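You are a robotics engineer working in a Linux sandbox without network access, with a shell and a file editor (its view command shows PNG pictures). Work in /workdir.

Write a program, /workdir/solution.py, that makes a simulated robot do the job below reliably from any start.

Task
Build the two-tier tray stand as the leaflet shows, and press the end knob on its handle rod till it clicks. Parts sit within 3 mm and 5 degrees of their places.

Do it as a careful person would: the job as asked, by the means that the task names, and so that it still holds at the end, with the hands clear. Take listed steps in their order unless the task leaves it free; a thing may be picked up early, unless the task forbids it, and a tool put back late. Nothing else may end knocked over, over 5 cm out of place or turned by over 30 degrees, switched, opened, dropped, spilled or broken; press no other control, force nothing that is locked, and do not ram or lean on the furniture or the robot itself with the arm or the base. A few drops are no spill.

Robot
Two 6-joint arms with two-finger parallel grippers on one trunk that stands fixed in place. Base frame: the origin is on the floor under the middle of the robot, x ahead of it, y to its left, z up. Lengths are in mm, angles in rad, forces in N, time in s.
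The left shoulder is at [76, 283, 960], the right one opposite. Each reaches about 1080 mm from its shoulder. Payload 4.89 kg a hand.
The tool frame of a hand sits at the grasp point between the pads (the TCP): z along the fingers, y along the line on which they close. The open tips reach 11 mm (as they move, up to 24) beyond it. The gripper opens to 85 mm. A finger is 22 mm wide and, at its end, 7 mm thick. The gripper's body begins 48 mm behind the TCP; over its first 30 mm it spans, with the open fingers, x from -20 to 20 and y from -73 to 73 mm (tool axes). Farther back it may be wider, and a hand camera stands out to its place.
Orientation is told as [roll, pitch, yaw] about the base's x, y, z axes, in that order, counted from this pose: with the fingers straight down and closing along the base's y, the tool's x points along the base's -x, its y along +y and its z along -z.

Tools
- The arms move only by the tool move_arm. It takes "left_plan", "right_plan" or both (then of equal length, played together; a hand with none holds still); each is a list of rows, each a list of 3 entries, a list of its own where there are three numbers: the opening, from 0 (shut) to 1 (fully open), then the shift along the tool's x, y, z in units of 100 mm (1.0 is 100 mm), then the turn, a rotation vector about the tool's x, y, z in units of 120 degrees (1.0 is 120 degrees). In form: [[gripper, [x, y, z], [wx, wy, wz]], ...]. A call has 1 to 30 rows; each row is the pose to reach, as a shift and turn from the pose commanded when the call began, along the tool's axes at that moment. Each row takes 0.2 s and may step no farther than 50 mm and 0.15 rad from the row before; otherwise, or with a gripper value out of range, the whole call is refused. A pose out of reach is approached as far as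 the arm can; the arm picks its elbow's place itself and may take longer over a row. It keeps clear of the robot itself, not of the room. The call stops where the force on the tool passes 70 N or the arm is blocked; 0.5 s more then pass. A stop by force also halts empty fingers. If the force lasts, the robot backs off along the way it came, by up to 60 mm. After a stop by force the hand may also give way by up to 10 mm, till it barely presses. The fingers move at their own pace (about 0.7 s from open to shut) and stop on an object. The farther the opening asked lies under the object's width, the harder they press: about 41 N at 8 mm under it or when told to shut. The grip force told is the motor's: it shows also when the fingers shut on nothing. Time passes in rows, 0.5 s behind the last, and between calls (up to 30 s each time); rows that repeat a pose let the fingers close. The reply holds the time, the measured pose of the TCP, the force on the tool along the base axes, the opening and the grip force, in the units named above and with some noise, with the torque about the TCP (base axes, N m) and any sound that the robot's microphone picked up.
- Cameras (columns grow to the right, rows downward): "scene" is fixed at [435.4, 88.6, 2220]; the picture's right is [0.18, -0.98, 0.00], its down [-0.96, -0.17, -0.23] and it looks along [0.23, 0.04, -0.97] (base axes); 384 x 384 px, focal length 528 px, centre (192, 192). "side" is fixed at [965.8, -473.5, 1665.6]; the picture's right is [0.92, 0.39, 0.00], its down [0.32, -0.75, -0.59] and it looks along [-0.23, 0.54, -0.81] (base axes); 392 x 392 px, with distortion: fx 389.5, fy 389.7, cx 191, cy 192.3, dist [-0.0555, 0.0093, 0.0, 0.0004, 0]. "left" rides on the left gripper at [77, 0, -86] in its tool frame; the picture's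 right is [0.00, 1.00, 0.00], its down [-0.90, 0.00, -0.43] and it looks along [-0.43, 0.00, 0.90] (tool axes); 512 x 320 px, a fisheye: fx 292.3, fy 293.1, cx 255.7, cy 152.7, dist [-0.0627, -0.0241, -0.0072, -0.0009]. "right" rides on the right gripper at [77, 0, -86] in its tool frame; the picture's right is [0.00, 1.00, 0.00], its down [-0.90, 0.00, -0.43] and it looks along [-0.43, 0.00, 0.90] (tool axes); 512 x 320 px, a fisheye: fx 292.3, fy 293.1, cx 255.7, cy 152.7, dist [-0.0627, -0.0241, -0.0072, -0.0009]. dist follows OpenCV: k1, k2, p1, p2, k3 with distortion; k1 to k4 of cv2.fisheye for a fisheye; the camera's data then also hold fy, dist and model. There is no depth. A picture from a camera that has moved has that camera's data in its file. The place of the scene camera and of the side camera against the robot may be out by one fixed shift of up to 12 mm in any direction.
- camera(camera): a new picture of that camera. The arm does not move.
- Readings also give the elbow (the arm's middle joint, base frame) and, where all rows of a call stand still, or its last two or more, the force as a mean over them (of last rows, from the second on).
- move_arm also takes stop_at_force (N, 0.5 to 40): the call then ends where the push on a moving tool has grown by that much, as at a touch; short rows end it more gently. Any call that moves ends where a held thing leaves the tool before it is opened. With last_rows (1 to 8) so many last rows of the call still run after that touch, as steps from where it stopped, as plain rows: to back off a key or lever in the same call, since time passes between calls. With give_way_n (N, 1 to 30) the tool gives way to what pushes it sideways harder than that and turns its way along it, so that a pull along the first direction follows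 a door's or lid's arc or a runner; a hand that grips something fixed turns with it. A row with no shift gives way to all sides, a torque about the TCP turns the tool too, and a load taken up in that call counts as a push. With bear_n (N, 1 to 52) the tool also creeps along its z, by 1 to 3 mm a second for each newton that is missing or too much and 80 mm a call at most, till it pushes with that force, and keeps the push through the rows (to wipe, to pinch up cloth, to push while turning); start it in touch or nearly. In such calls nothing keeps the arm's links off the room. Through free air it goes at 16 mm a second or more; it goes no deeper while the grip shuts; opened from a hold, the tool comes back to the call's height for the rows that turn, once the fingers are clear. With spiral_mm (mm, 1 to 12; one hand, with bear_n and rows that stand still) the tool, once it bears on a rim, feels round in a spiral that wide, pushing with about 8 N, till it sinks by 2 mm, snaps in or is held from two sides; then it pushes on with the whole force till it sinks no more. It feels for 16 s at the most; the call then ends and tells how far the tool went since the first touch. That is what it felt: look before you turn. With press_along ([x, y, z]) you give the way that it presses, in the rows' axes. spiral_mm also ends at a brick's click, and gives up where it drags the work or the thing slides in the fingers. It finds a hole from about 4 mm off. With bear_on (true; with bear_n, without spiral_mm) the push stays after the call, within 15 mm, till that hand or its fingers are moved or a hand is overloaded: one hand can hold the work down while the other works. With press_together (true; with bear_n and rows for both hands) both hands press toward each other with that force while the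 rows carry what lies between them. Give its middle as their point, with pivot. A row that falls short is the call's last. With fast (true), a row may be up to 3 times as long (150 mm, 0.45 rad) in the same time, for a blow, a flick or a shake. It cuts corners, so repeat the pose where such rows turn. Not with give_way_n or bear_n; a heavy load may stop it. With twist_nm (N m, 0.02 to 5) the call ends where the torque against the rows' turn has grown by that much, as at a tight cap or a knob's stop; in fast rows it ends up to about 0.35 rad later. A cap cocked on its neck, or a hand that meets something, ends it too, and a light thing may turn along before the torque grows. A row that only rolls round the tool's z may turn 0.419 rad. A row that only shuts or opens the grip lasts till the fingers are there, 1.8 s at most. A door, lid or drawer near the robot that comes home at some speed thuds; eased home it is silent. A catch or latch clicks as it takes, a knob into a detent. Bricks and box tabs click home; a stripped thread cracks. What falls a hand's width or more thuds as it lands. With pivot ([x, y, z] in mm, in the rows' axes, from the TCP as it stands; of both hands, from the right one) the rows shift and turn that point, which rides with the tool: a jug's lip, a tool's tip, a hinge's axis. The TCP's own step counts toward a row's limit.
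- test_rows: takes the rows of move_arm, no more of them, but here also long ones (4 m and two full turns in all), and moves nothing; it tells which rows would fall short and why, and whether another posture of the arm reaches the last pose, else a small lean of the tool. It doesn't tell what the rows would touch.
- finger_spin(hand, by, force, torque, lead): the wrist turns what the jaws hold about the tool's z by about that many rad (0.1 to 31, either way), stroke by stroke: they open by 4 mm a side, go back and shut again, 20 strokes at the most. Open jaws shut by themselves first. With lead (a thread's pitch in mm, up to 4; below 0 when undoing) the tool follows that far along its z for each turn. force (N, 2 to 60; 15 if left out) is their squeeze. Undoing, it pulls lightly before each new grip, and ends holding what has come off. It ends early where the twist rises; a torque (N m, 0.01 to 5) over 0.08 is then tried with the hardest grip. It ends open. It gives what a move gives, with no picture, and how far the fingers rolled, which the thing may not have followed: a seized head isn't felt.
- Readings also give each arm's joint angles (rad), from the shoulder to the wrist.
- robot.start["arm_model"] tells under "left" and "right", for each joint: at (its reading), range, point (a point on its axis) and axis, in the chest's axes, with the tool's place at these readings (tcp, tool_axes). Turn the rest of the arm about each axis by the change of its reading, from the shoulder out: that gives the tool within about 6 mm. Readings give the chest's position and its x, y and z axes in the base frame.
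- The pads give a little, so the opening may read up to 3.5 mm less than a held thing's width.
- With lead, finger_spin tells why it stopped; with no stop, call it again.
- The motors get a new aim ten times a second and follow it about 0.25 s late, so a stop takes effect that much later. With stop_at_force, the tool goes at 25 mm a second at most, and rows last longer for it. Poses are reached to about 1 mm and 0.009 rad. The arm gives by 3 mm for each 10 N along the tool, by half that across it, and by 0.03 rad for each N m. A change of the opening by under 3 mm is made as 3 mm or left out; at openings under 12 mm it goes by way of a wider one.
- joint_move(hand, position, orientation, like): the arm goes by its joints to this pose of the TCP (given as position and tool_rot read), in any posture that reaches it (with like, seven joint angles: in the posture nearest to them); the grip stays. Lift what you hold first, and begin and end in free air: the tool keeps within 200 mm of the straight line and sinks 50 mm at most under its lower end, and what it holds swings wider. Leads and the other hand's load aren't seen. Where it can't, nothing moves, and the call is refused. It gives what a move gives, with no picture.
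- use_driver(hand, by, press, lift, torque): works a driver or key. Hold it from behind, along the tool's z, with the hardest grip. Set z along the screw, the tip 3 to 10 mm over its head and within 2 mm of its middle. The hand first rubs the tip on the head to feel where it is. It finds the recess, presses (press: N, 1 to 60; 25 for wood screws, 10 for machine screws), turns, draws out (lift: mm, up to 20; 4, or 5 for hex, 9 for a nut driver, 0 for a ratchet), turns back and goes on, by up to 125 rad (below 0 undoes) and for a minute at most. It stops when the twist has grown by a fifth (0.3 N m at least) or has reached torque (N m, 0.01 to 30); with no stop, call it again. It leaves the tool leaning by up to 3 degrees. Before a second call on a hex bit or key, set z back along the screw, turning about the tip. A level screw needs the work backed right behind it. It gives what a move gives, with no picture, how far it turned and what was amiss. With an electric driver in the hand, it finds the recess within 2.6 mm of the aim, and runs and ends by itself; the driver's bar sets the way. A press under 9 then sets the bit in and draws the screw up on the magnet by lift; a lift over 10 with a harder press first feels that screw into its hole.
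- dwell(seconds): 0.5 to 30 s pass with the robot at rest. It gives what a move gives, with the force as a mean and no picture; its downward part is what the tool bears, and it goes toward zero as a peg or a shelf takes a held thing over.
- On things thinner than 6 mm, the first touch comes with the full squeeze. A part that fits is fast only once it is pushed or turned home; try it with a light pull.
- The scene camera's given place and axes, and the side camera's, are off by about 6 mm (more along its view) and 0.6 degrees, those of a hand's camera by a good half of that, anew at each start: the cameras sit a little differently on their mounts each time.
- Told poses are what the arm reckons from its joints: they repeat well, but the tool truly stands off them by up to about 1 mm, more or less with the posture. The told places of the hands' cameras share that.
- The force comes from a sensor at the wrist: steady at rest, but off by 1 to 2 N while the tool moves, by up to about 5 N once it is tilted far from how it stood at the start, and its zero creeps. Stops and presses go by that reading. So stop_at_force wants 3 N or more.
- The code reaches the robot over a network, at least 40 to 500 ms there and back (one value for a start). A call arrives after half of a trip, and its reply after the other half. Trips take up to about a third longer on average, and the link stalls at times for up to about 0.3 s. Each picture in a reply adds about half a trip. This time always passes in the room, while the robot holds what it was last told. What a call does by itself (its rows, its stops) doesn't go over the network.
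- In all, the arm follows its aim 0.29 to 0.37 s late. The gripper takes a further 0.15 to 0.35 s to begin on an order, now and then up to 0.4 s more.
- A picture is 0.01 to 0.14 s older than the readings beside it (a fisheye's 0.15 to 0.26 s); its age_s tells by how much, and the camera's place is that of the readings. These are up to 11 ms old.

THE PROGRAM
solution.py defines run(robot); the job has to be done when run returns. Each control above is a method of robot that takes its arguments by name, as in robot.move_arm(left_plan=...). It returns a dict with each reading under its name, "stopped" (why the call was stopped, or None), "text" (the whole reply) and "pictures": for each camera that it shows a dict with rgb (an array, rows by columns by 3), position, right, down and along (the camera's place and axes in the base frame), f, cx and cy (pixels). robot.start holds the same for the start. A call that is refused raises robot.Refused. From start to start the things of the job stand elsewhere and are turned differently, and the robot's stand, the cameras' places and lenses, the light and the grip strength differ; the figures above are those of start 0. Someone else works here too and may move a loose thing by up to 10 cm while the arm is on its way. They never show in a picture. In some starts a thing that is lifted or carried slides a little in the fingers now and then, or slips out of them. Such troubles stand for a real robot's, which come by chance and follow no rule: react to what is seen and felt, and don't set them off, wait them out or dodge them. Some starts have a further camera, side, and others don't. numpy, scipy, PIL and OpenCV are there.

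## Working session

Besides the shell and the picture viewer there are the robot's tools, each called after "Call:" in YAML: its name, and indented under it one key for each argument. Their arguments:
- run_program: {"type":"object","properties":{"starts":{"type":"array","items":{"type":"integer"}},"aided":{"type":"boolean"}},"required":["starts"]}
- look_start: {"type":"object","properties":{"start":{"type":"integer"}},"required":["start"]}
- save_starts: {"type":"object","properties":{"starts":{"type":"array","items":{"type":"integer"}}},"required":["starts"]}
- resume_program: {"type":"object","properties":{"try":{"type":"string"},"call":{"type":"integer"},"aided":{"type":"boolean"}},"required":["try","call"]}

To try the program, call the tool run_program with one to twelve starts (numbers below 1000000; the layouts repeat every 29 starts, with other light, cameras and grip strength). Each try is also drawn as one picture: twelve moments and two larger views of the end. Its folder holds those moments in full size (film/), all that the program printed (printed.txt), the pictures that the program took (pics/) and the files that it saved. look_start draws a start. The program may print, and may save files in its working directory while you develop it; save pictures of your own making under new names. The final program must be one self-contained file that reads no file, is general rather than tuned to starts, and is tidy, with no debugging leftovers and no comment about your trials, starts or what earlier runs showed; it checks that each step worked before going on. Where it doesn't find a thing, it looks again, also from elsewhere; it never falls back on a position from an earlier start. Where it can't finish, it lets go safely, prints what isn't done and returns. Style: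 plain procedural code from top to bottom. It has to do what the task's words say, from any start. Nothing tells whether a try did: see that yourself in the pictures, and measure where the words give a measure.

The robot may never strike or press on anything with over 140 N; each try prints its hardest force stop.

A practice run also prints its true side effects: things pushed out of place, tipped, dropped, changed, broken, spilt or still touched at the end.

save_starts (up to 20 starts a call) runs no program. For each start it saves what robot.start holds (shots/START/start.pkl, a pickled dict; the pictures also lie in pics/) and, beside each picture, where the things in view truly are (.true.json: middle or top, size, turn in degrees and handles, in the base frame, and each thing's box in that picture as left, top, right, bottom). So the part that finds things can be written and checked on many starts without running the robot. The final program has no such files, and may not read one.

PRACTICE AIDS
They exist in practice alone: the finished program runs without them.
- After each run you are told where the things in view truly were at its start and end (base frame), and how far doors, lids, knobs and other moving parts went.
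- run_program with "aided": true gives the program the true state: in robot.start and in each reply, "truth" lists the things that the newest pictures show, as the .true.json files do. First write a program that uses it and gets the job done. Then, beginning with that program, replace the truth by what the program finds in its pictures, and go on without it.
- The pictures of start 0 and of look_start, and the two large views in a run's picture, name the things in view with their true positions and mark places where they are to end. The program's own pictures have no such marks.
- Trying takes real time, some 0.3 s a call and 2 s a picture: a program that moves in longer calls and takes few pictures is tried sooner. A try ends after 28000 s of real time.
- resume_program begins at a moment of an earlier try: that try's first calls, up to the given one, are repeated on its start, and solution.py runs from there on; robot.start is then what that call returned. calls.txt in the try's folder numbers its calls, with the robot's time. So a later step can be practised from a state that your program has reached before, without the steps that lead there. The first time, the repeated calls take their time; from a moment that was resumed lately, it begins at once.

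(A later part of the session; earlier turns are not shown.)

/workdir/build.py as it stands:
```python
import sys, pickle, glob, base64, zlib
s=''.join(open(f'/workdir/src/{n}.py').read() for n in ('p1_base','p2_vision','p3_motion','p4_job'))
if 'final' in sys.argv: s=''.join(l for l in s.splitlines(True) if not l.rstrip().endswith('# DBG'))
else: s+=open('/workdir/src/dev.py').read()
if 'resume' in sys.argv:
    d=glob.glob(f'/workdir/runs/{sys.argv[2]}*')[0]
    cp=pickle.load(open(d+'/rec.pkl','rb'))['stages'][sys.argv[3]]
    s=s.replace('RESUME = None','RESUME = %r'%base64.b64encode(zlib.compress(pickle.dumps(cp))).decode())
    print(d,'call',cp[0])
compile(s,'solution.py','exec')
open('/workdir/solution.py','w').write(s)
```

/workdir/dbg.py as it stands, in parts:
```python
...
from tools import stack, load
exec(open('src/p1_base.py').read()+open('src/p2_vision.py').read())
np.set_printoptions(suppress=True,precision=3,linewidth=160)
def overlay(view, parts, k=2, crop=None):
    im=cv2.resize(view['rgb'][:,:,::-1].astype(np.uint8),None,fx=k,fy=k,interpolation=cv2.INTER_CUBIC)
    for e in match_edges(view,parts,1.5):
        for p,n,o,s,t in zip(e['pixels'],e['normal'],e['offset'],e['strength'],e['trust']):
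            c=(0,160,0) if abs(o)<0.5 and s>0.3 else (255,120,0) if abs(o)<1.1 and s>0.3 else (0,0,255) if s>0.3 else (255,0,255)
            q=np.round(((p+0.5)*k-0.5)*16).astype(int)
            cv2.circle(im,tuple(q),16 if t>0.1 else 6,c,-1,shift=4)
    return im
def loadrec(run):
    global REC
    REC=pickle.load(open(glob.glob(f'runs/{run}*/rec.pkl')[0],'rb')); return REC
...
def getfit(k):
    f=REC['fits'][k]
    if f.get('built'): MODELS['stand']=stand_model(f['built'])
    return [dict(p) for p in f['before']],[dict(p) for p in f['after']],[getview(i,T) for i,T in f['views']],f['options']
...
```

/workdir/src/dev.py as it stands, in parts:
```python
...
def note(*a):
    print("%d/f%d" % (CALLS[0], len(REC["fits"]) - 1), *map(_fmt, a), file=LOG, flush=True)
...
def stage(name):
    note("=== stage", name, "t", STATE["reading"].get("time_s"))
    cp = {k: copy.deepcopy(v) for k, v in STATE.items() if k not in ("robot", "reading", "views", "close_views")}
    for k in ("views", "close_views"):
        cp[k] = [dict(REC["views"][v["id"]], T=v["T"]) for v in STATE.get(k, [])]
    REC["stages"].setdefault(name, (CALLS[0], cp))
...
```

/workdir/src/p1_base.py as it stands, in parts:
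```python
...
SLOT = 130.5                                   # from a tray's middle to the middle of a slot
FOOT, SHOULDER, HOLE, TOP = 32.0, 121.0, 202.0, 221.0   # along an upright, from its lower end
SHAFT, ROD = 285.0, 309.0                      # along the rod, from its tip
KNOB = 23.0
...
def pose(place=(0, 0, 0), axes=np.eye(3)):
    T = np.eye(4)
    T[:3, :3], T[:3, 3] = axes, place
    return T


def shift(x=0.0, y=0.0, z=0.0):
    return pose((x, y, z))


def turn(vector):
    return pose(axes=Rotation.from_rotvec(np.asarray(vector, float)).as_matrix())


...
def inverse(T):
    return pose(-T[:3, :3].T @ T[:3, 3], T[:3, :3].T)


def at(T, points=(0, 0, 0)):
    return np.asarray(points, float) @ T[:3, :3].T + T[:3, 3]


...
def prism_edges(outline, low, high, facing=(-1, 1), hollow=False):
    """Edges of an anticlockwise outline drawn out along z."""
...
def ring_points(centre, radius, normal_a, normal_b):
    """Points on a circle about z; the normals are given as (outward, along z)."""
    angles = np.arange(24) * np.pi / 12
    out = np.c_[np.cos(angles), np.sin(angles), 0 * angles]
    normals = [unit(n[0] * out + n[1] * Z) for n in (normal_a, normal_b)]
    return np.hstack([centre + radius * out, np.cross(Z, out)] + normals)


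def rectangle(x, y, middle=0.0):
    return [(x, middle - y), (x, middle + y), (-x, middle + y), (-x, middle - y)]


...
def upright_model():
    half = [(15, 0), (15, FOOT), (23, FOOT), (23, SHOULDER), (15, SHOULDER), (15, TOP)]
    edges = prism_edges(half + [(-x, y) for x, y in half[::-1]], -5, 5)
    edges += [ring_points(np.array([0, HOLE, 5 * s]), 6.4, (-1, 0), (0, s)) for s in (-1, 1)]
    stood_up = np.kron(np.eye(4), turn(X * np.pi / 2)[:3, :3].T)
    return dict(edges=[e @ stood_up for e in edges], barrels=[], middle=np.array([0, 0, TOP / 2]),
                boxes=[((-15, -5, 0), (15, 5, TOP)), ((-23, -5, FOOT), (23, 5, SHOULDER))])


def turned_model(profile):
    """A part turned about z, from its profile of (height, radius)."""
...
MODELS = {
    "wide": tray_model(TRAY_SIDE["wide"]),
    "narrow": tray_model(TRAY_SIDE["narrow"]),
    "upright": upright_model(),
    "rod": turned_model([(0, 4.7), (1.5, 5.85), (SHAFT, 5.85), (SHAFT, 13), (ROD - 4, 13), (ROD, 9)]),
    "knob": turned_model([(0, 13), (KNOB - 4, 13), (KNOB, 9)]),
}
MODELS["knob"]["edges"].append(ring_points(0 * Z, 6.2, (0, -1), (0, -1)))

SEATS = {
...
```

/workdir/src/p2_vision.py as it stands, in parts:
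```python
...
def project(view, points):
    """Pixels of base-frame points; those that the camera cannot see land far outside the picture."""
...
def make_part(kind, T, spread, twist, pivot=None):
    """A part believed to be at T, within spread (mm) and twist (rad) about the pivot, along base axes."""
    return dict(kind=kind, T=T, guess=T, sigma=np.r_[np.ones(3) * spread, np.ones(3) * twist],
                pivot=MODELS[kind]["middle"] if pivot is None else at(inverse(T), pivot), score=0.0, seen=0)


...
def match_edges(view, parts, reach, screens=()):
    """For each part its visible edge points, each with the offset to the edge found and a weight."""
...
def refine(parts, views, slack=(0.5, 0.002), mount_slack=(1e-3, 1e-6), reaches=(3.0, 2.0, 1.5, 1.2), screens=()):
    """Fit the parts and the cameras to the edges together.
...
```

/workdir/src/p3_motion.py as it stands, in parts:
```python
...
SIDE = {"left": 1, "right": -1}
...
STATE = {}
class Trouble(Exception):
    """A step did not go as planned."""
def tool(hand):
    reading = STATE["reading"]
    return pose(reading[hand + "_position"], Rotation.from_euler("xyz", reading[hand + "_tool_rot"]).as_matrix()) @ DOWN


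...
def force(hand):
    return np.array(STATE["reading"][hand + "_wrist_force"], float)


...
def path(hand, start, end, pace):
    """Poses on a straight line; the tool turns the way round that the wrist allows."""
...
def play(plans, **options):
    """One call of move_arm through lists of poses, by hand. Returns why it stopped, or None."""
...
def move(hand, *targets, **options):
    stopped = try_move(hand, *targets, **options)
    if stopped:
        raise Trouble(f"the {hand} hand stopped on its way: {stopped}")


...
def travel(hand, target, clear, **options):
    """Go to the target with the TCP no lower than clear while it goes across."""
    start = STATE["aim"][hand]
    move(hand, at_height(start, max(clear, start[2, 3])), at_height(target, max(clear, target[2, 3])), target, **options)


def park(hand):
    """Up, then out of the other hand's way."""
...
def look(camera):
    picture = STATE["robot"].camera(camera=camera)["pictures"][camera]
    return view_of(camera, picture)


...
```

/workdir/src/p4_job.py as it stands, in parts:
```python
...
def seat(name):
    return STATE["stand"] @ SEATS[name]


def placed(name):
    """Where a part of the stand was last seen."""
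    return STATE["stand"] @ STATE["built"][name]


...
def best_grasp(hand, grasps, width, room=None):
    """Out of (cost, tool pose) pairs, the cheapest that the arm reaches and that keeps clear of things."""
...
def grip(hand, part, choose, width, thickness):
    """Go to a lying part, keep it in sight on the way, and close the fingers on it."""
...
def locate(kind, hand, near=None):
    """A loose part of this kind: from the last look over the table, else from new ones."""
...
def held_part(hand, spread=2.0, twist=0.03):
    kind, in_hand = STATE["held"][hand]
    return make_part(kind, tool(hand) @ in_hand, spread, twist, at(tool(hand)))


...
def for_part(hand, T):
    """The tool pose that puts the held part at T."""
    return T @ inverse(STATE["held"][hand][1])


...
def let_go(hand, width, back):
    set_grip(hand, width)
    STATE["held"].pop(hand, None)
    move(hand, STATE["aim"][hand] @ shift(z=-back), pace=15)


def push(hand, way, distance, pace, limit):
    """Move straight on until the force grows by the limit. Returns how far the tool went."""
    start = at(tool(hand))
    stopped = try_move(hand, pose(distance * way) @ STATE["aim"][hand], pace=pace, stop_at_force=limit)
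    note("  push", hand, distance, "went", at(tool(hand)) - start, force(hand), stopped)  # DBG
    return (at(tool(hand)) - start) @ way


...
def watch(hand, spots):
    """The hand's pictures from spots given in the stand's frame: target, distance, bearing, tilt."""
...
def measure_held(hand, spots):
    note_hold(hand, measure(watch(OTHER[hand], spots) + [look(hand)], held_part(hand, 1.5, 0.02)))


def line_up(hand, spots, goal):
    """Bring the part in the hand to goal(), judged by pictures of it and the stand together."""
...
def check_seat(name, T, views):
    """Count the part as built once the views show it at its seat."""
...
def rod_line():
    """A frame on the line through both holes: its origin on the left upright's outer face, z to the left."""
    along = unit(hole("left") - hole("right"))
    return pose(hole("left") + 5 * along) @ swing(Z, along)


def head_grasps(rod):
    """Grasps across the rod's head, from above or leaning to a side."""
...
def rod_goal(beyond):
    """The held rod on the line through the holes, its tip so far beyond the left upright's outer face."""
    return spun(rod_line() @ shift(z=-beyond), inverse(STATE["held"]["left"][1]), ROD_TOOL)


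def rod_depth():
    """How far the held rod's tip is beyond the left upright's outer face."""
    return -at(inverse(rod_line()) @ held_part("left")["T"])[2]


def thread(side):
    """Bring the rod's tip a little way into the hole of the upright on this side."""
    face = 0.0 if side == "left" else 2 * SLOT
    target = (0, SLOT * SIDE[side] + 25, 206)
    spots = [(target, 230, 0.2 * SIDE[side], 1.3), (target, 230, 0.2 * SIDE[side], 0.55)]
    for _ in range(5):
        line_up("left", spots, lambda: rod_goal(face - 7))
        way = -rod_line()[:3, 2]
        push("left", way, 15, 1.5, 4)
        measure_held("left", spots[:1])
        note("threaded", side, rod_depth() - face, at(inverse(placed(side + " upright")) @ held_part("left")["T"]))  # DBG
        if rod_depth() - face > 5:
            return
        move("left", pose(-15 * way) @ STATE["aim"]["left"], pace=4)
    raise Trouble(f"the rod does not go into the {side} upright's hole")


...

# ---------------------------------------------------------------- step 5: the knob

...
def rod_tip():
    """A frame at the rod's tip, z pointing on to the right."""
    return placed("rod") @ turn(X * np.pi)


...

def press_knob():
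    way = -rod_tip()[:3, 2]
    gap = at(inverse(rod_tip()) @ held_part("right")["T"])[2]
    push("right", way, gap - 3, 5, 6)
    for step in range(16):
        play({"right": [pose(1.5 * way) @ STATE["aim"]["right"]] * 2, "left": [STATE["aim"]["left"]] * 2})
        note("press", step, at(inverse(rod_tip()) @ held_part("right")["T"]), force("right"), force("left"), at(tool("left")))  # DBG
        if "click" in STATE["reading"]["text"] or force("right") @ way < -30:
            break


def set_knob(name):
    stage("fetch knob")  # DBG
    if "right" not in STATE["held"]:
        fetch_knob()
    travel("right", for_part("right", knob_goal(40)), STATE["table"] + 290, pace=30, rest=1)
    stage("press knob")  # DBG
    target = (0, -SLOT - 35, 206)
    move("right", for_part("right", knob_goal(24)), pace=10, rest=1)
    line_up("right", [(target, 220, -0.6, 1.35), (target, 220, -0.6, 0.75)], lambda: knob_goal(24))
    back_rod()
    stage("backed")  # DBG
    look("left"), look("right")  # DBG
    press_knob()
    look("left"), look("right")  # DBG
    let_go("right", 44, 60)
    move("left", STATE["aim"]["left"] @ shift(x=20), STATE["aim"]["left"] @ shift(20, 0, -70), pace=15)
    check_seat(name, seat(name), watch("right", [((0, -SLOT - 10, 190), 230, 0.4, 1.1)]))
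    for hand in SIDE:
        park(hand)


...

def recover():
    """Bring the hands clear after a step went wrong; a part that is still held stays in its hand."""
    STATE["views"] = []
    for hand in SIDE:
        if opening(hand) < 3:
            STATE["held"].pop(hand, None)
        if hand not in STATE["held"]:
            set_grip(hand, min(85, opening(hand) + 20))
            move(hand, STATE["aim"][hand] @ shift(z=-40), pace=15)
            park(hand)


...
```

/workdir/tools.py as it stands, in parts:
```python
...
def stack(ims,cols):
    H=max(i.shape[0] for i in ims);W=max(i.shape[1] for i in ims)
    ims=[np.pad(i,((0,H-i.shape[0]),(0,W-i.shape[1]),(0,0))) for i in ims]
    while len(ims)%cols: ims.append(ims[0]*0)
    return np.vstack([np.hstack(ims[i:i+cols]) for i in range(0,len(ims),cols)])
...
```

View /workdir/v/a.png

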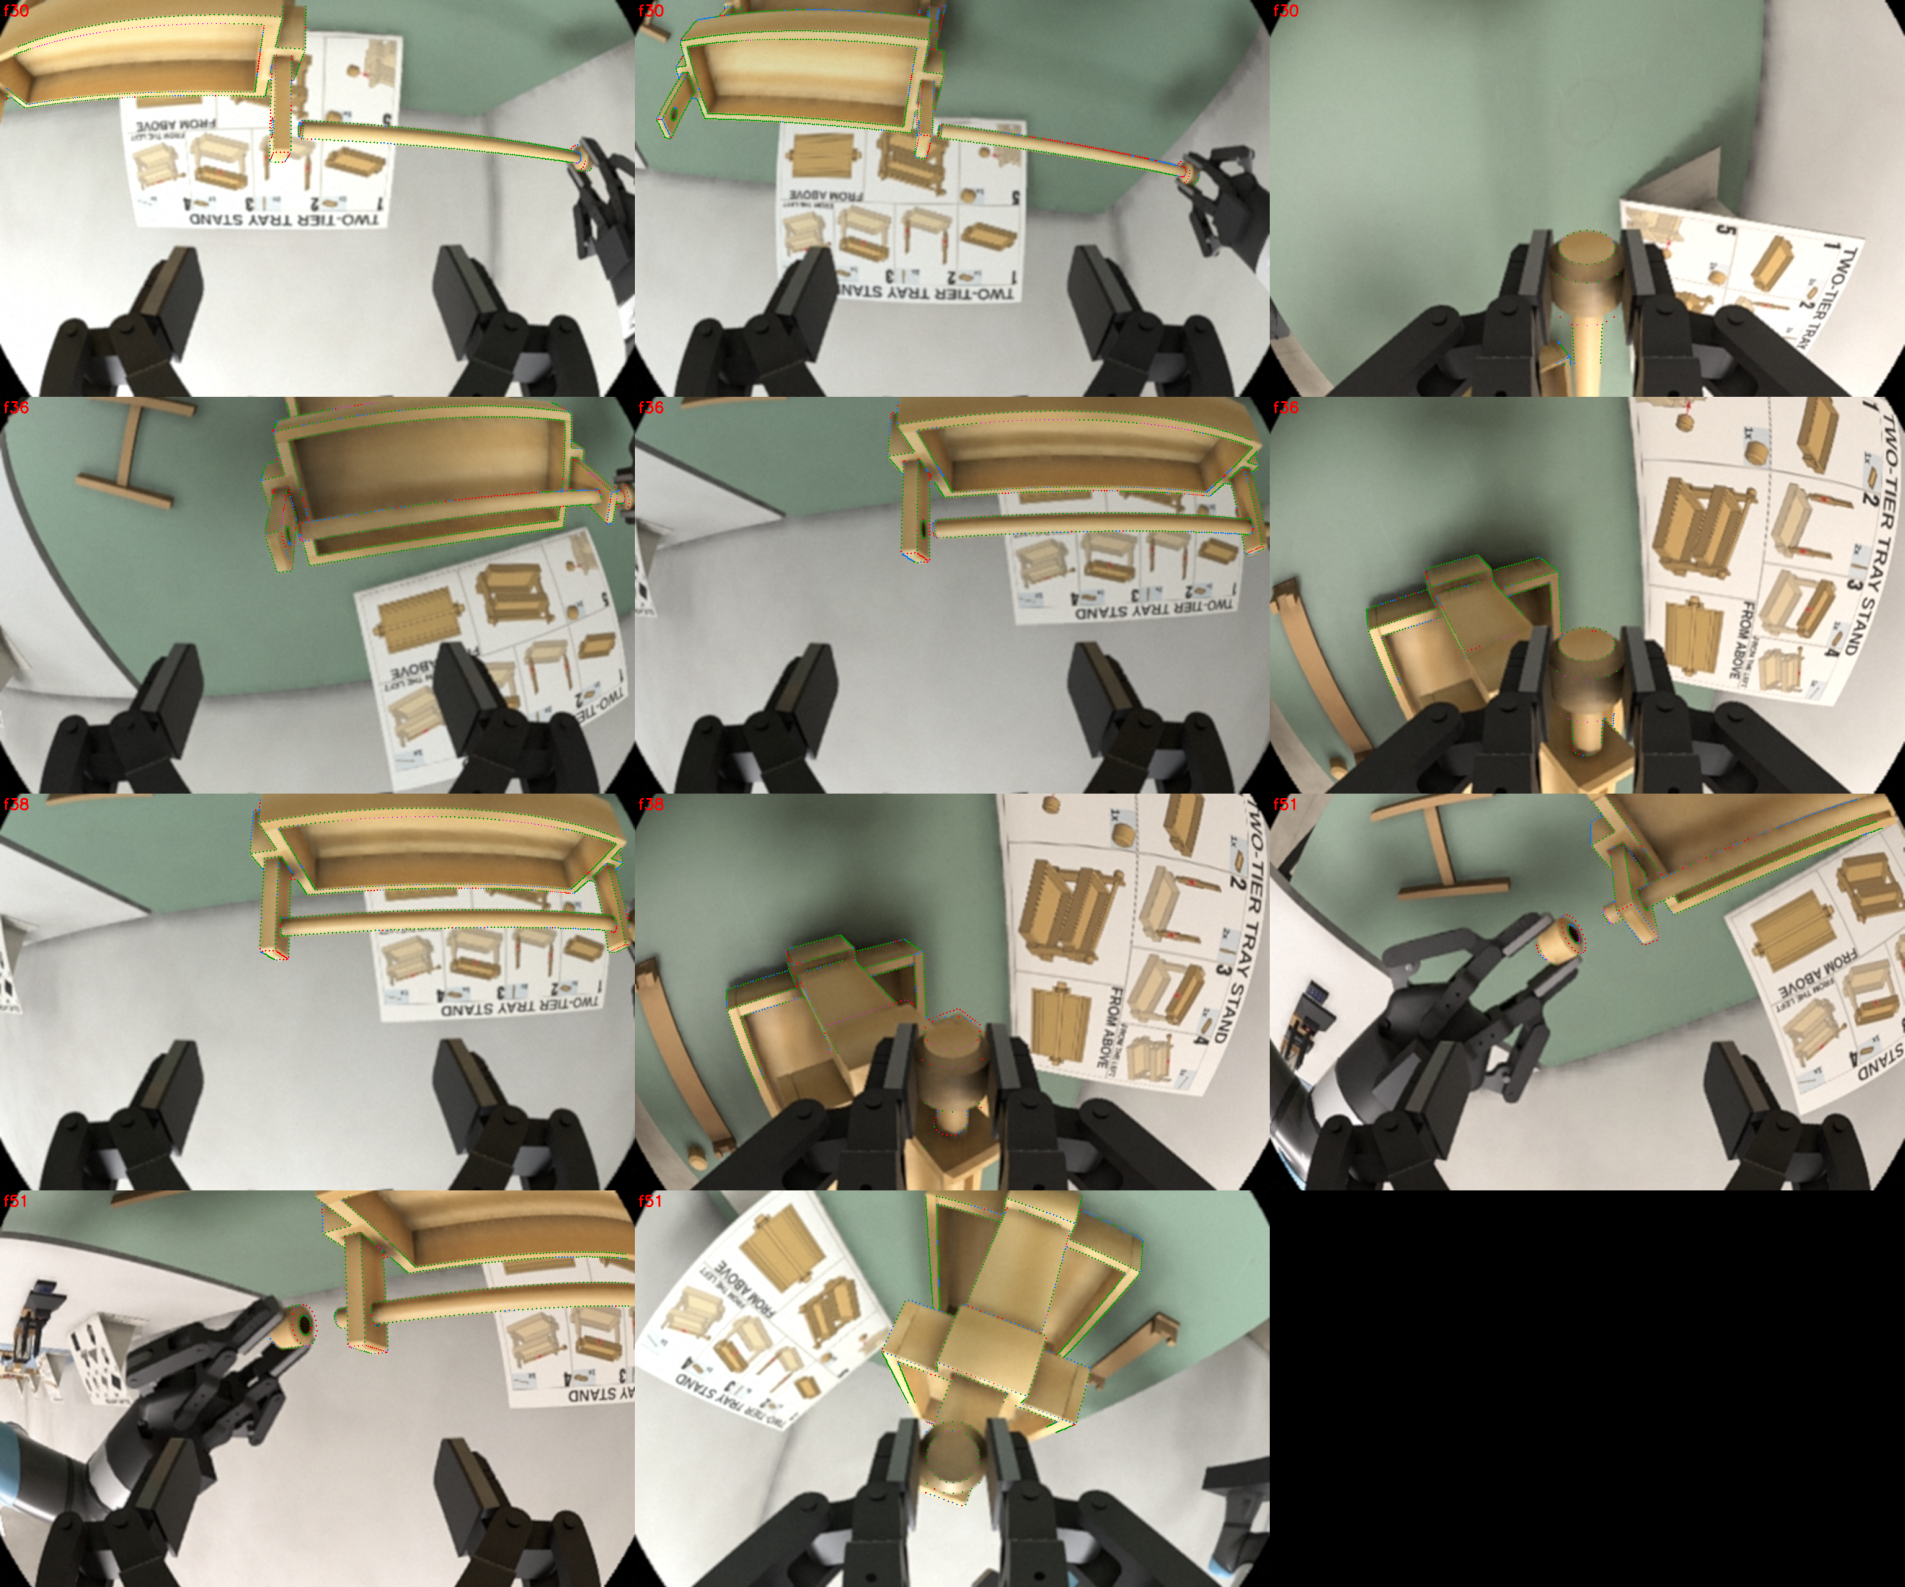

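```bash
cd /workdir && cat >> dbg.py <<'EOF'
def corrected(v,parts,screens=()):
    w=dict(v); tight=[dict(p,guess=p['T'],sigma=np.r_[[1e-3]*3,[1e-6]*3]) for p in parts]
    w['T']=v['T']@refine(tight,[v],slack=(1e-3,1e-6),mount_slack=(0.7,0.003),screens=screens); return w
def crop(v,parts,c,half=32,k=6):
    im=cv2.resize(v['rgb'][:,:,::-1].astype(np.uint8),None,fx=k,fy=k,interpolation=cv2.INTER_CUBIC)
    ov=overlay(v,parts,k)
    p=project(v,c); x,y=np.clip((p*k).astype(int),0,None); h=half*k
    f=lambda a: cv2.copyMakeBorder(a,h,h,h,h,cv2.BORDER_CONSTANT)[y:y+2*h,x:x+2*h]
    return [f(im),f(ov)]
EOF
python3 - <<'EOF'
exec(open('/workdir/dbg.py').read())
loadrec('009'); ims=[]
b,a,vs,o=getfit(51)
for v in vs:
    v=corrected(v,a); ims+=crop(v,a,at(a[-1]['T'],(0,0,8)),32,6)
for v in vs[:2]:
    v=corrected(v,a); ims+=crop(v,a,at(a[2]['T'],(0,-8,208)),32,6)
b,a,vs,o=getfit(36)
v=corrected(vs[1],a); ims+=crop(v,a,at(a[2]['T'],(0,8,208)),32,6)
b,a,vs,o=getfit(47)
ims+=crop(vs[1],a,at(a[0]['T'],(0,0,18)),32,6)
b,a,vs,o=getfit(53)
v=corrected(vs[0],a); ims+=crop(v,a,at(a[-1]['T'],(0,0,4)),32,6)
cv2.imwrite('v/a.png',stack(ims,4))
EOF
```

```text
(no output)
```

View /workdir/v/a.png

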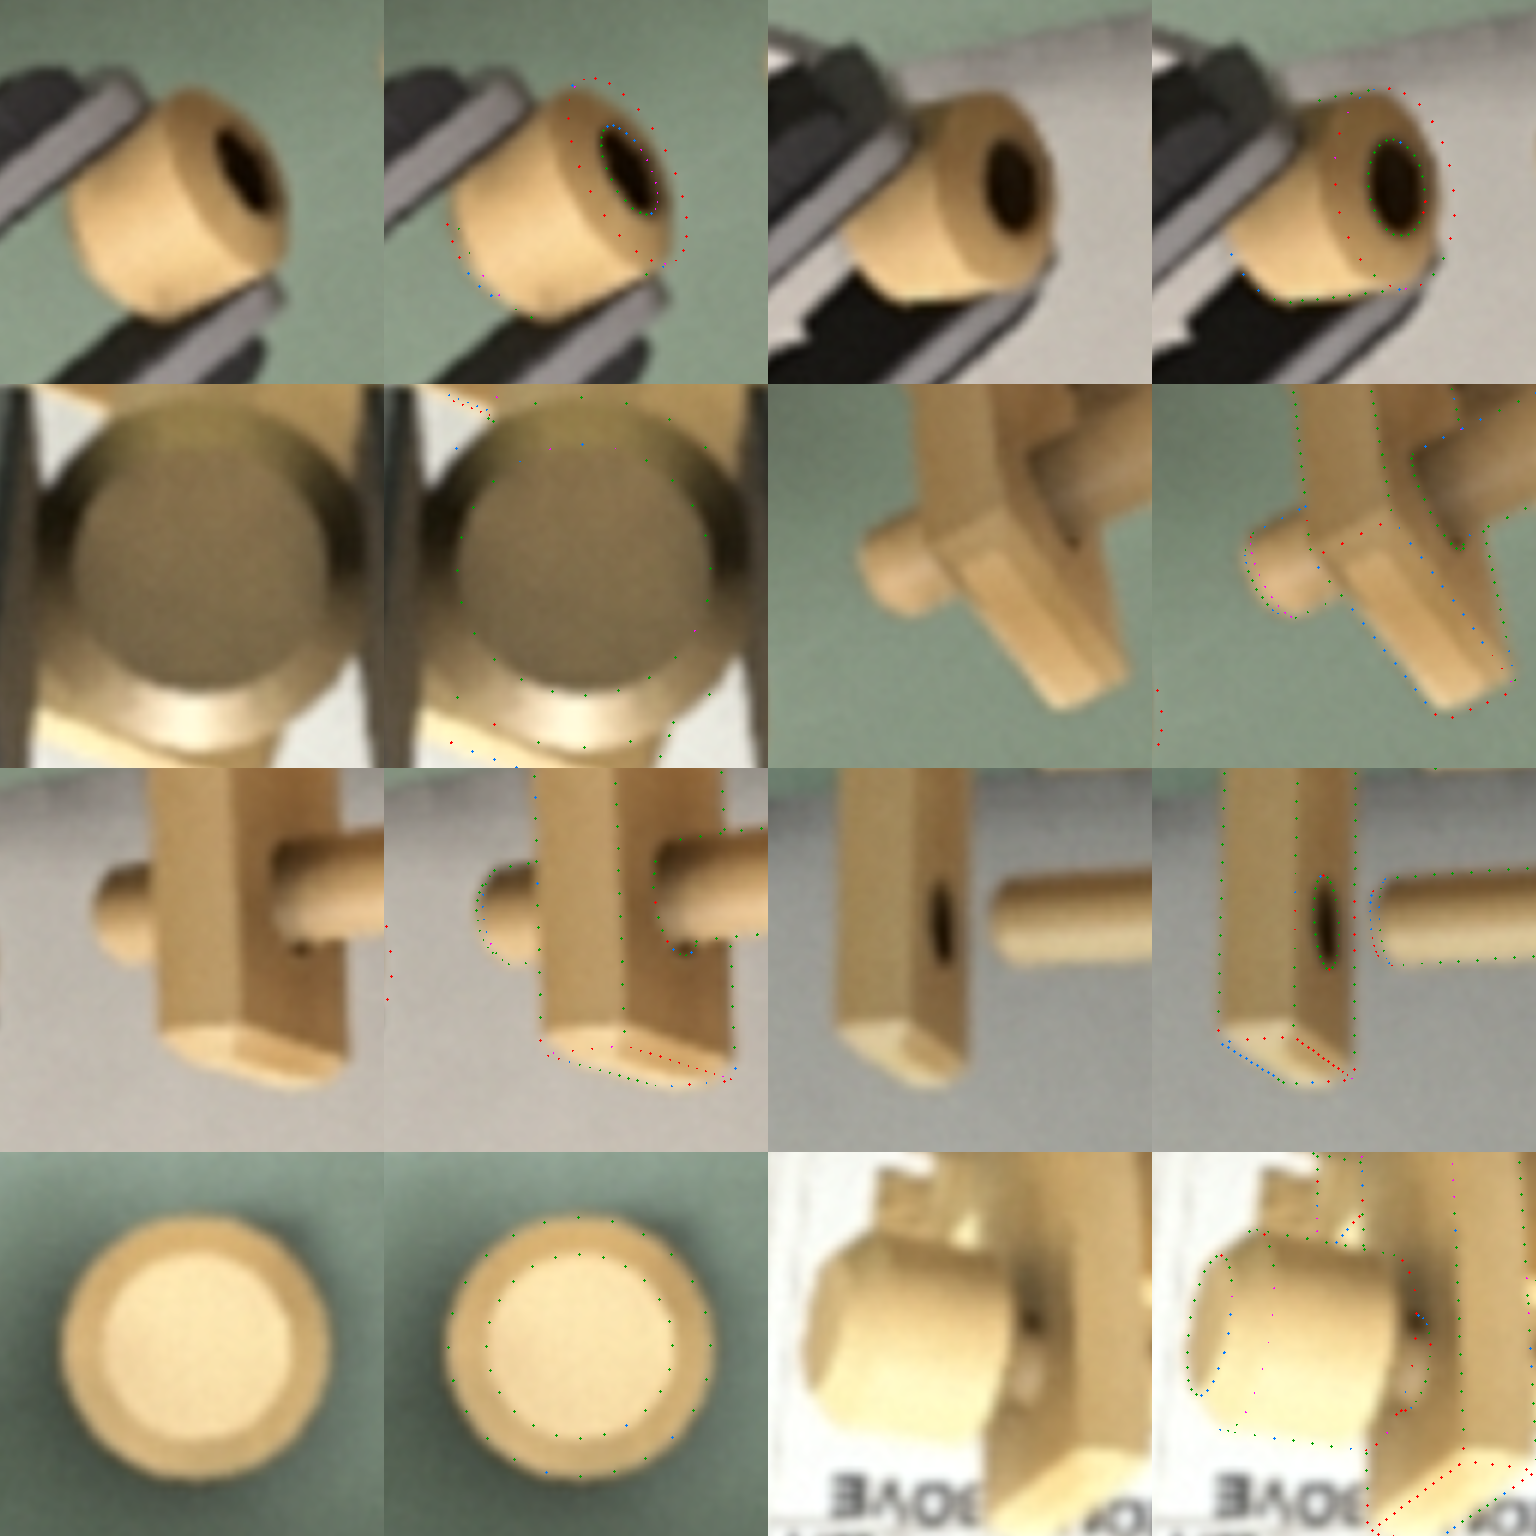

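```bash
cd /workdir && python3 - <<'EOF'
exec(open('/workdir/dbg.py').read())
loadrec('009')
sets=[]
for k in (49,51,53,47):
    b,a,vs,o=getfit(k); sets.append((a[-1],[corrected(v,a) for v in vs],a[:-1]))
def prof(x):
    rb,z0,bore,z1,rt=x
    m=turned_model([(0,rb),(z0,13),(z1,13),(23,rt)]); m['edges'].append(ring_points(0*Z,bore,(0,-1),(0,-1))); return m
def run(x,show=False):
    MODELS['knob']=prof(x); tot=0;W=0
    for p,vs,sc in sets:
        q=make_part('knob',p['T'],1,0.03); refine([q],vs,slack=(0.3,0.001),reaches=(3,2,1.5,1.5),screens=sc)
        E=[match_edges(v,[q],1.5,sc)[0] for v in vs]
        tot+=sum((e['weight']*np.minimum(e['offset']**2,2)).sum() for e in E); W+=sum(e['weight'].sum() for e in E)
        if show:
            print(q['score'],q['seen'])
            for e in E: print('   ',[(int(l),int((e['line']==l).sum()),round(float(np.average(e['offset'][e['line']==l],weights=e['trust'][e['line']==l]+1e-6)),2),round(float(e['strength'][e['line']==l].mean()),2)) for l in np.unique(e['line'])])
    return tot/W
x=np.array([9,3,6.2,19,9.])
for it in range(2):
    for j in range(5):
        c=[(run(x+np.eye(5)[j]*s),s) for s in (-1,-0.5,-0.2,0,0.2,0.5,1)]
        x=x+np.eye(5)[j]*min(c)[1]
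print(x,run(x,True))
ims=[]
for p,vs,sc in sets[1:3]:
    q=make_part('knob',p['T'],1,0.03); refine([q],vs,slack=(0.3,0.001),reaches=(3,2,1.5,1.5),screens=sc)
    for v in vs: ims+=crop(corrected(v,[q]),[q],at(q['T'],(0,0,8)),32,6)
loadrec('008')
b,a,vs,o=getfit(38); v=corrected(vs[0],a); ims+=crop(v,a,at(a[-1]['T'],(0,0,4)),32,6)
b,a,vs,o=getfit(31); ims+=crop(vs[0],a,at(a[-1]['T'],(0,0,4)),32,6)
cv2.imwrite('v/a.png',stack(ims,4))
EOF
```

```text
0.816652600429419 94.49597173909211
    [(0, 24, -0.29, 0.82), (1, 22, 0.07, 0.62), (2, 5, 0.15, 0.82), (4, 24, -0.06, 0.82), (5, 6, 0.16, 0.85), (6, 3, -0.18, 0.83)]
    [(0, 24, -0.33, 0.81), (1, 17, 0.03, 0.63), (2, 6, -0.02, 0.4), (3, 6, -0.57, 0.67), (4, 24, -0.19, 0.73), (5, 1, 0.13, 0.81)]
    [(2, 14, -0.19, 0.59), (3, 24, 0.01, 0.62)]
0.7860963405343941 94.11952298368386
    [(0, 24, -0.04, 0.75), (1, 17, -0.12, 0.65), (2, 6, 0.08, 0.47), (3, 6, -0.69, 0.7), (4, 24, -0.44, 0.65), (5, 1, -0.01, 0.77)]
    [(0, 24, -0.58, 0.84), (1, 22, -0.19, 0.67), (2, 5, -0.14, 0.81), (4, 24, -0.38, 0.83), (5, 6, 0.18, 0.86), (6, 3, -0.11, 0.79)]
    [(2, 14, 0.13, 0.68), (3, 24, 0.07, 0.62)]
0.7822037395717237 39.3700235419992
    [(0, 6, -0.17, 0.78), (1, 12, 0.78, 0.64), (2, 14, -0.24, 0.36), (3, 24, 0.09, 0.62), (5, 6, -0.3, 0.42), (6, 6, -0.3, 0.69)]
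0.9169139465875371 62.39999999999999
    [(2, 24, 0.09, 0.74), (3, 24, -0.03, 0.55)]
    [(2, 24, 0.09, 0.78), (3, 24, 0.01, 0.63)]
[ 7.   3.2  6.9 19.2  9. ] 0.34195638624267466
```

View /workdir/v/a.png

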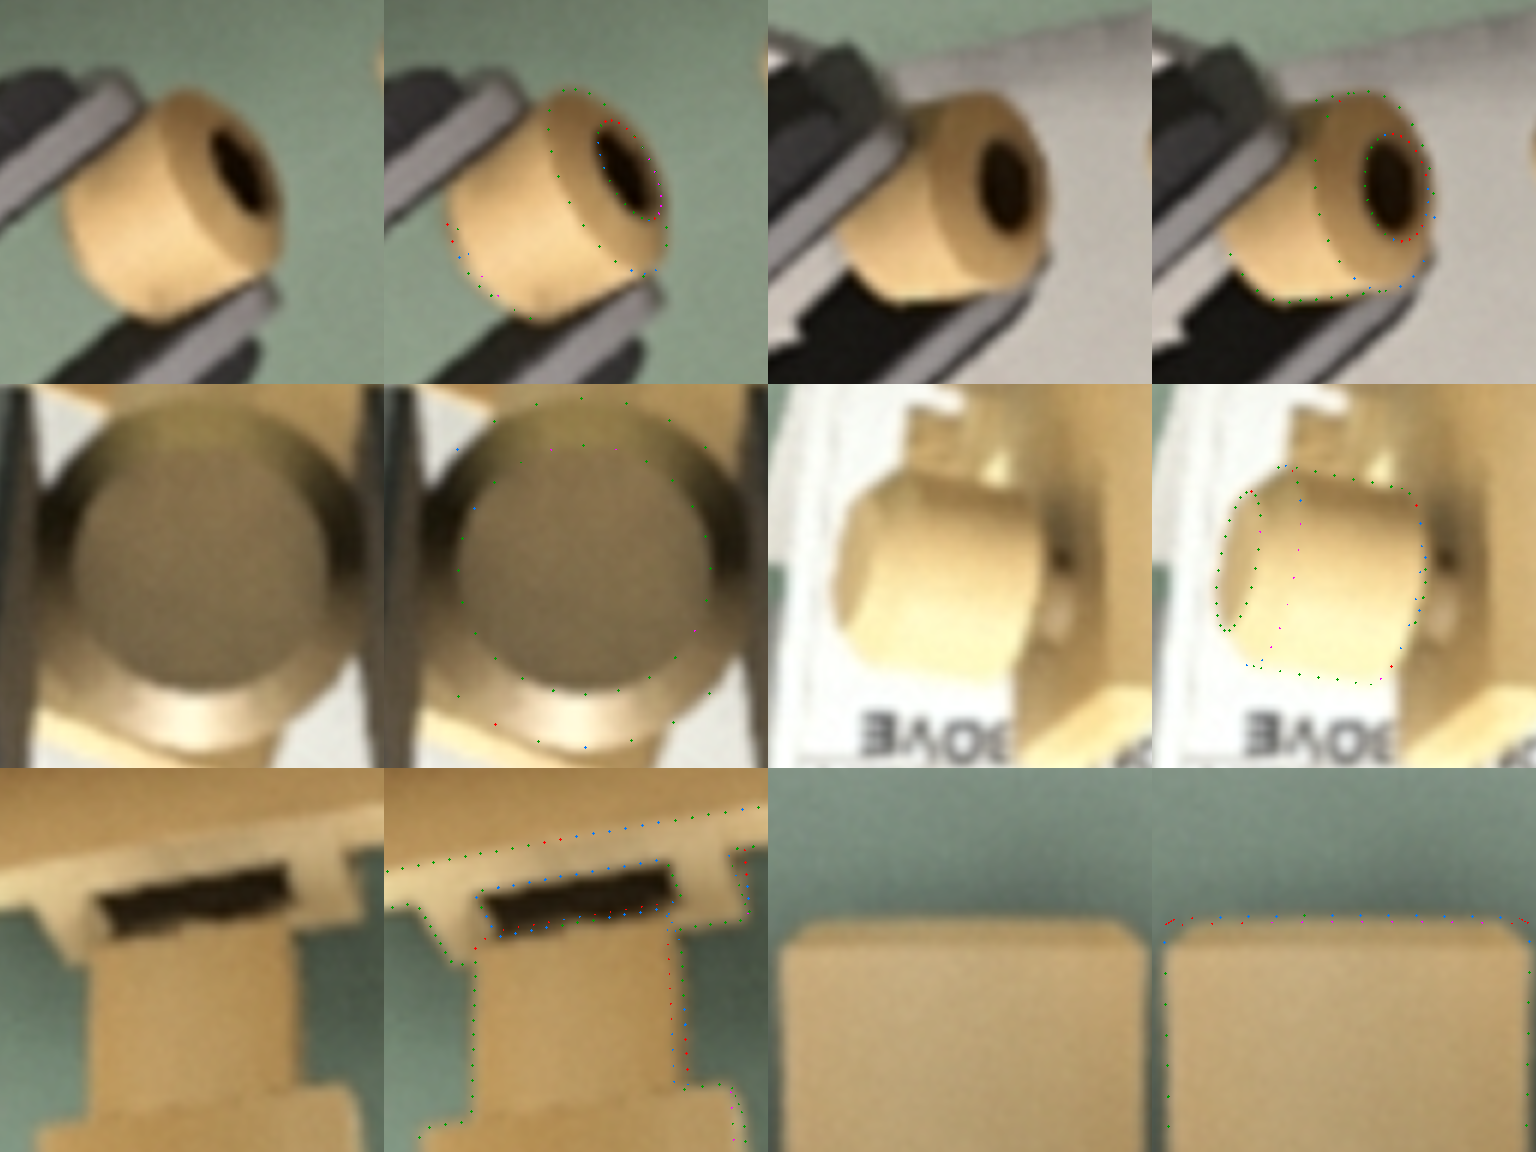

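```bash
cd /workdir && python3 - <<'EOF'
p='src/p1_base.py'; s=open(p).read()
s=s.replace('''    half = [(15, 0), (15, FOOT), (23, FOOT), (23, SHOULDER), (15, SHOULDER), (15, TOP)]
    edges = prism_edges(half + [(-x, y) for x, y in half[::-1]], -5, 5)
    edges += [ring_points(np.array([0, HOLE, 5 * s]), 6.4, (-1, 0), (0, s)) for s in (-1, 1)]
    stood_up = np.kron(np.eye(4), turn(X * np.pi / 2)[:3, :3].T)
    return dict(edges=[e @ stood_up for e in edges], barrels=[], middle=np.array([0, 0, TOP / 2]),
                boxes=[((-15, -5, 0), (15, 5, TOP)), ((-23, -5, FOOT), (23, 5, SHOULDER))])
''','''    half = [(15, 2), (15, FOOT), (23, FOOT), (23, SHOULDER), (15, SHOULDER), (15, TOP - 2)]
    edges = prism_edges(half + [(-x, y) for x, y in half[::-1]], -5, 5)
    edges += [ring_points(np.array([0, HOLE, 5 * s]), 6.4, (-1, 0), (0, s)) for s in (-1, 1)]
    stood_up = np.kron(np.eye(4), turn(X * np.pi / 2)[:3, :3].T)
    ends = prism_edges(rectangle(13, 3), 0, TOP)
    return dict(edges=[e @ stood_up for e in edges] + ends[0::3] + ends[1::3], barrels=[], middle=TOP / 2 * Z,
                boxes=[((-15, -5, 2), (15, 5, TOP - 2)), ((-23, -5, FOOT), (23, 5, SHOULDER))])
''')
s=s.replace('[(0, 4.7), (1.5, 5.85),','[(0, 4.0), (2, 5.85),')
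s=s.replace('''    "knob": turned_model([(0, 13), (KNOB - 4, 13), (KNOB, 9)]),
}
MODELS["knob"]["edges"].append(ring_points(0 * Z, 6.2, (0, -1), (0, -1)))
''','''    "knob": turned_model([(0, 6.5), (3, 13), (KNOB - 4, 13), (KNOB, 9)]),
}
''')
open(p,'w').write(s)

p='src/p4_job.py'; s=open(p).read()
a=s.index('def thread(side):'); b=s.index('# ---------------------------------------------------------------- step 5')
s=s[:a]+'''def hole_spots(side):
    return [((0, SLOT * SIDE[side] + 25, 206), 230, 0.2 * SIDE[side], tilt) for tilt in (1.3, 0.55)]


def thread(side):
    """Bring the rod's tip through the hole of the upright on this side."""
    face = 0.0 if side == "left" else 2 * SLOT
    for _ in range(4):
        line_up("left", hole_spots(side), lambda: rod_goal(face - 7))
        way = -rod_line()[:3, 2]
        went = push("left", way, 21, 2, 4)
        measure_held("left", hole_spots(side)[:1])
        note("threaded", side, rod_depth() - face, at(inverse(placed(side + " upright")) @ held_part("left")["T"]))  # DBG
        if rod_depth() - face > 7.5:
            return
        move("left", pose(-went * way) @ STATE["aim"]["left"], pace=4)
    raise Trouble(f"the rod does not go into the {side} upright's hole")


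def set_rod(name):
    stage("fetch rod")  # DBG
    park("right")
    if "left" not in STATE["held"]:
        park("left")
        grip("left", locate("rod", "left"), lambda part: best_grasp("left", head_grasps(part), 42), 42, 26)
        move("left", shift(z=40) @ STATE["aim"]["left"], pace=15)
    travel("left", for_part("left", rod_goal(-25)), STATE["table"] + 275, pace=30, rest=1)
    stage("insert rod")  # DBG
    thread("left")
    watch("right", hole_spots("right")[:1])
    push("left", -held_part("left")["T"][:3, 2], 2 * SLOT - 10 - rod_depth(), 5, 6)
    stage("second hole")  # DBG
    thread("right")
    push("left", -rod_line()[:3, 2], SHAFT - rod_depth(), 1.5, 5)
    let_go("left", 44, 70)
    check_seat(name, seat(name), watch("right", [((0, -SLOT + 30, 190), 240, 0.3, 1.0)]) + [look("left")])


'''+s[b:]
a=s.index('def press_knob():'); b=s.index('def set_knob(name):')
s=s[:a]+'''def press_knob():
    """Slip the knob over the rod's tip and press the hands together. Returns whether it clicked."""
    way = -rod_tip()[:3, 2]
    unloaded = force("right")
    push("right", way, at(inverse(rod_tip()) @ held_part("right")["T"])[2] + 8, 3, 8)
    move("right", STATE["aim"]["right"], rest=2)
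    note("knob on", force("right") - unloaded, at(inverse(rod_tip()) @ held_part("right")["T"]))  # DBG
    if (unloaded - force("right")) @ way > 4.5:
        return False
    start, clicked = dict(STATE["aim"]), False
    for step in range(1, 16):
        play({"right": [pose((2 + 1.2 * step) * way) @ start["right"]] * 3, "left": [pose(-1.2 * step * way) @ start["left"]] * 3})
        note("press", step, at(inverse(rod_tip()) @ held_part("right")["T"]), force("right") - unloaded, force("left"), at(tool("left")))  # DBG
        clicked = "click" in STATE["reading"]["text"]
        if clicked or (unloaded - force("right")) @ way > 35:
            break
    play({"right": path("right", STATE["aim"]["right"], pose(4 * way) @ start["right"], 100) * 3,
          "left": path("left", STATE["aim"]["left"], start["left"], 100) * 3})
    note("unloaded", force("right") - unloaded, force("left"))  # DBG
    return clicked


'''+s[b:]
s=s.replace('''    look("left"), look("right")  # DBG
    press_knob()
    look("left"), look("right")  # DBG
''','''    note("clicked", press_knob())  # DBG
''')
open(p,'w').write(s)
EOF
python3 build.py resume 009 "insert rod"
```

```text
/workdir/runs/009_start0 call 212
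```

Call:
resume_program:
  try: "runs/009_start0"
  call: 212
  aided: true

```text
start 0: the program ran to its end; ended at 502 s after 89 calls; force stops 0; side effects: none; picture: runs/010_start0/film.png
truly, at the start (base frame, mm): wide pine tray middle [851.0, 130.0, 758.0], turned 66.0 degrees; narrow pine tray middle [819.0, 474.0, 758.0], turned 46.0 degrees; pine upright middle [795.0, -192.0, 761.0], turned 146.0 degrees; pine upright middle [745.0, -267.0, 761.0], turned 146.0 degrees; handle rod middle [681.0, 159.0, 764.0], turned -180.0 degrees; end knob middle [631.0, 56.0, 751.0], turned 78.0 degrees; batten rest middle [776.0, -233.0, 748.0], turned -124.0 degrees; rod rest middle [680.0, 165.0, 752.0], turned -90.0 degrees
truly, at the end (base frame, mm): wide pine tray middle [846.0, 101.0, 758.0], turned 90.0 degrees; narrow pine tray middle [751.0, 100.0, 793.0], turned 82.0 degrees; pine upright middle [847.0, -30.0, 855.0], turned -90.0 degrees; pine upright middle [845.0, 232.0, 855.0], turned -90.0 degrees; handle rod middle [686.0, 159.0, 767.0], turned 167.0 degrees; end knob middle [631.0, 56.0, 751.0], turned 78.0 degrees; batten rest middle [776.0, -233.0, 748.0], turned -124.0 degrees; rod rest middle [680.0, 167.0, 752.0], turned -91.0 degrees
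```

```bash
cd /workdir && cat runs/010_start0/log.txt | cut -c1-250 | head -50; head -3 runs/010_start0/calls.txt; wc -l runs/009_start0/calls.txt; head -3 runs/009_start0/calls.txt; sed -n '130,150p' runs/009_start0/calls.txt
```

```text
212/f-1 === stage fetch rod t 366.70
213/f-1 TROUBLE rod the left hand stopped on its way: fell short
213/f-1 === stage trouble t 368.60
221/f-1 === stage fetch rod t 380.40
235/f0   candidate rod [675.2, 154.02, 758.4] 0.46 0.64 621.35
235/f0 TROUBLE rod no rod is to be seen
235/f0 === stage trouble t 398.70
243/f0 === stage fetch knob t 410.10
257/f1   candidate knob [631.25, 55.49, 751.93] 0.76 0.62 84.25
257/f2   candidate knob [670.4, 292.76, 751.9] 0.58 0.43 82.09
257/f3   candidate knob [870.96, -214.47, 751.89] 0.57 0.37 72.13
257/f4   candidate knob [794.65, -329.41, 751.96] 0.57 0.24 84.18
257/f4   grasp right 0.00 ([631.25, 47.04, 768.57] [0.0, 0.63, -0.78] [-0.0, 0.78, 0.63])
259/f5   again knob [630.18, 56.18, 752.02] 0.84 31.20
261/f6   again knob [629.84, 56.22, 752.29] 0.86 31.20
261/f7   again knob [629.96, 56.22, 752.36] 0.91 62.40
263/f7   ! move_arm stopped in row 5 (right hand): the force on the tool changed by as much as was asked; the commanded pose now lies on the row's line, as far along as the tool got (stopped in row 5 (right hand): the force on the tool changed by as 
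264/f7 TROUBLE knob the fingers met something on the way to the knob
264/f7 === stage trouble t 443.70
272/f7 === stage fetch knob t 457.70
286/f8   candidate knob [631.32, 55.75, 751.97] 0.79 0.65 84.41
286/f9   candidate knob [695.37, 302.26, 751.89] 0.57 0.42 82.22
286/f10   candidate knob [794.26, -330.42, 751.99] 0.56 0.24 84.38
286/f11   candidate knob [870.46, -214.59, 751.9] 0.56 0.31 55.63
286/f11   grasp right 0.00 ([631.32, 47.3, 768.61] [0.0, 0.63, -0.78] [-0.0, 0.78, 0.63])
288/f12   again knob [629.92, 56.21, 752.07] 0.86 31.20
290/f13   again knob [630.08, 56.08, 752.39] 0.86 31.20
290/f14   again knob [629.98, 56.14, 752.48] 0.93 62.40
292/f14   ! move_arm stopped in row 5 (right hand): the force on the tool changed by as much as was asked; the commanded pose now lies on the row's line, as far along as the tool got (stopped in row 5 (right hand): the force on the tool changed by as
293/f14 TROUBLE knob the fingers met something on the way to the knob
293/f14 === stage trouble t 489.00
301/f14 === stage end t 502.40
301/f14 done 502.40 real 75.03 cpu 8.30
1 1.7 s move_arm
2 3.9 s move_arm
3 5.9 s move_arm
350 runs/009_start0/calls.txt
1 1.7 s move_arm
2 3.9 s move_arm
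3 5.9 s move_arm
130 217.0 s move_arm
131 218.9 s move_arm
132 219.7 s move_arm
133 221.4 s move_arm
134 222.4 s move_arm
135 222.5 s camera
136 222.6 s camera
137 227.4 s move_arm
138 231.2 s move_arm
139 241.4 s move_arm
140 241.5 s camera
141 242.8 s move_arm
142 242.9 s camera
143 244.2 s move_arm
144 246.0 s move_arm
145 247.5 s move_arm
146 248.3 s move_arm
147 250.5 s move_arm
148 251.8 s move_arm
149 252.6 s move_arm
150 253.9 s move_arm
```

View /workdir/runs/010_start0/film.png

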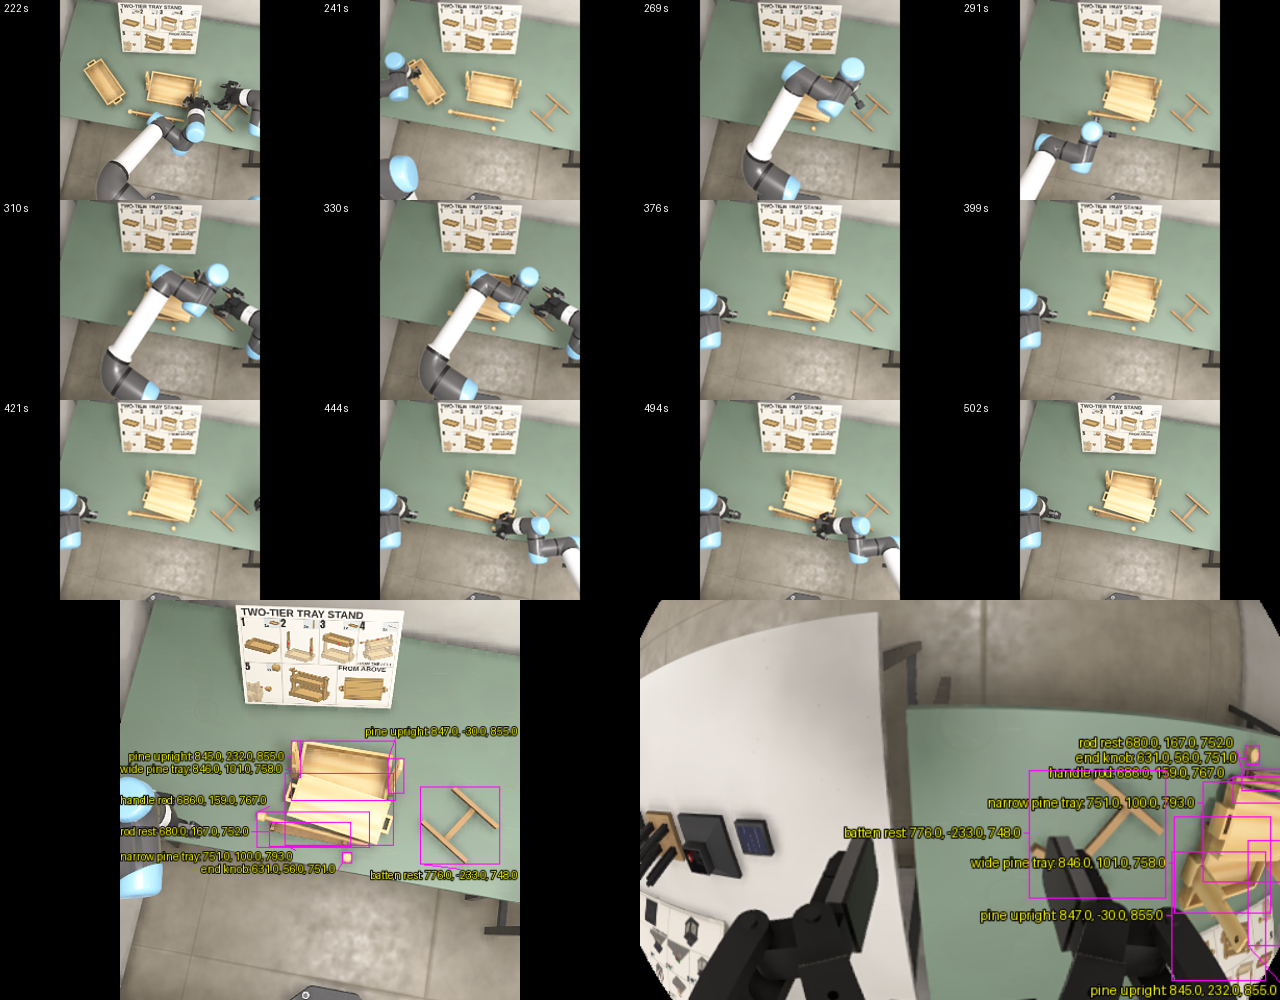

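```bash
cd /workdir && python3 - <<'EOF'
p='src/p4_job.py'; s=open(p).read()
s=s.replace('''                    recover()
    stage("end")''','''                    recover()
        if name not in STATE["built"]:
            break
    stage("end")''')
open(p,'w').write(s)
EOF
python3 build.py
```

```text
(no output)
```

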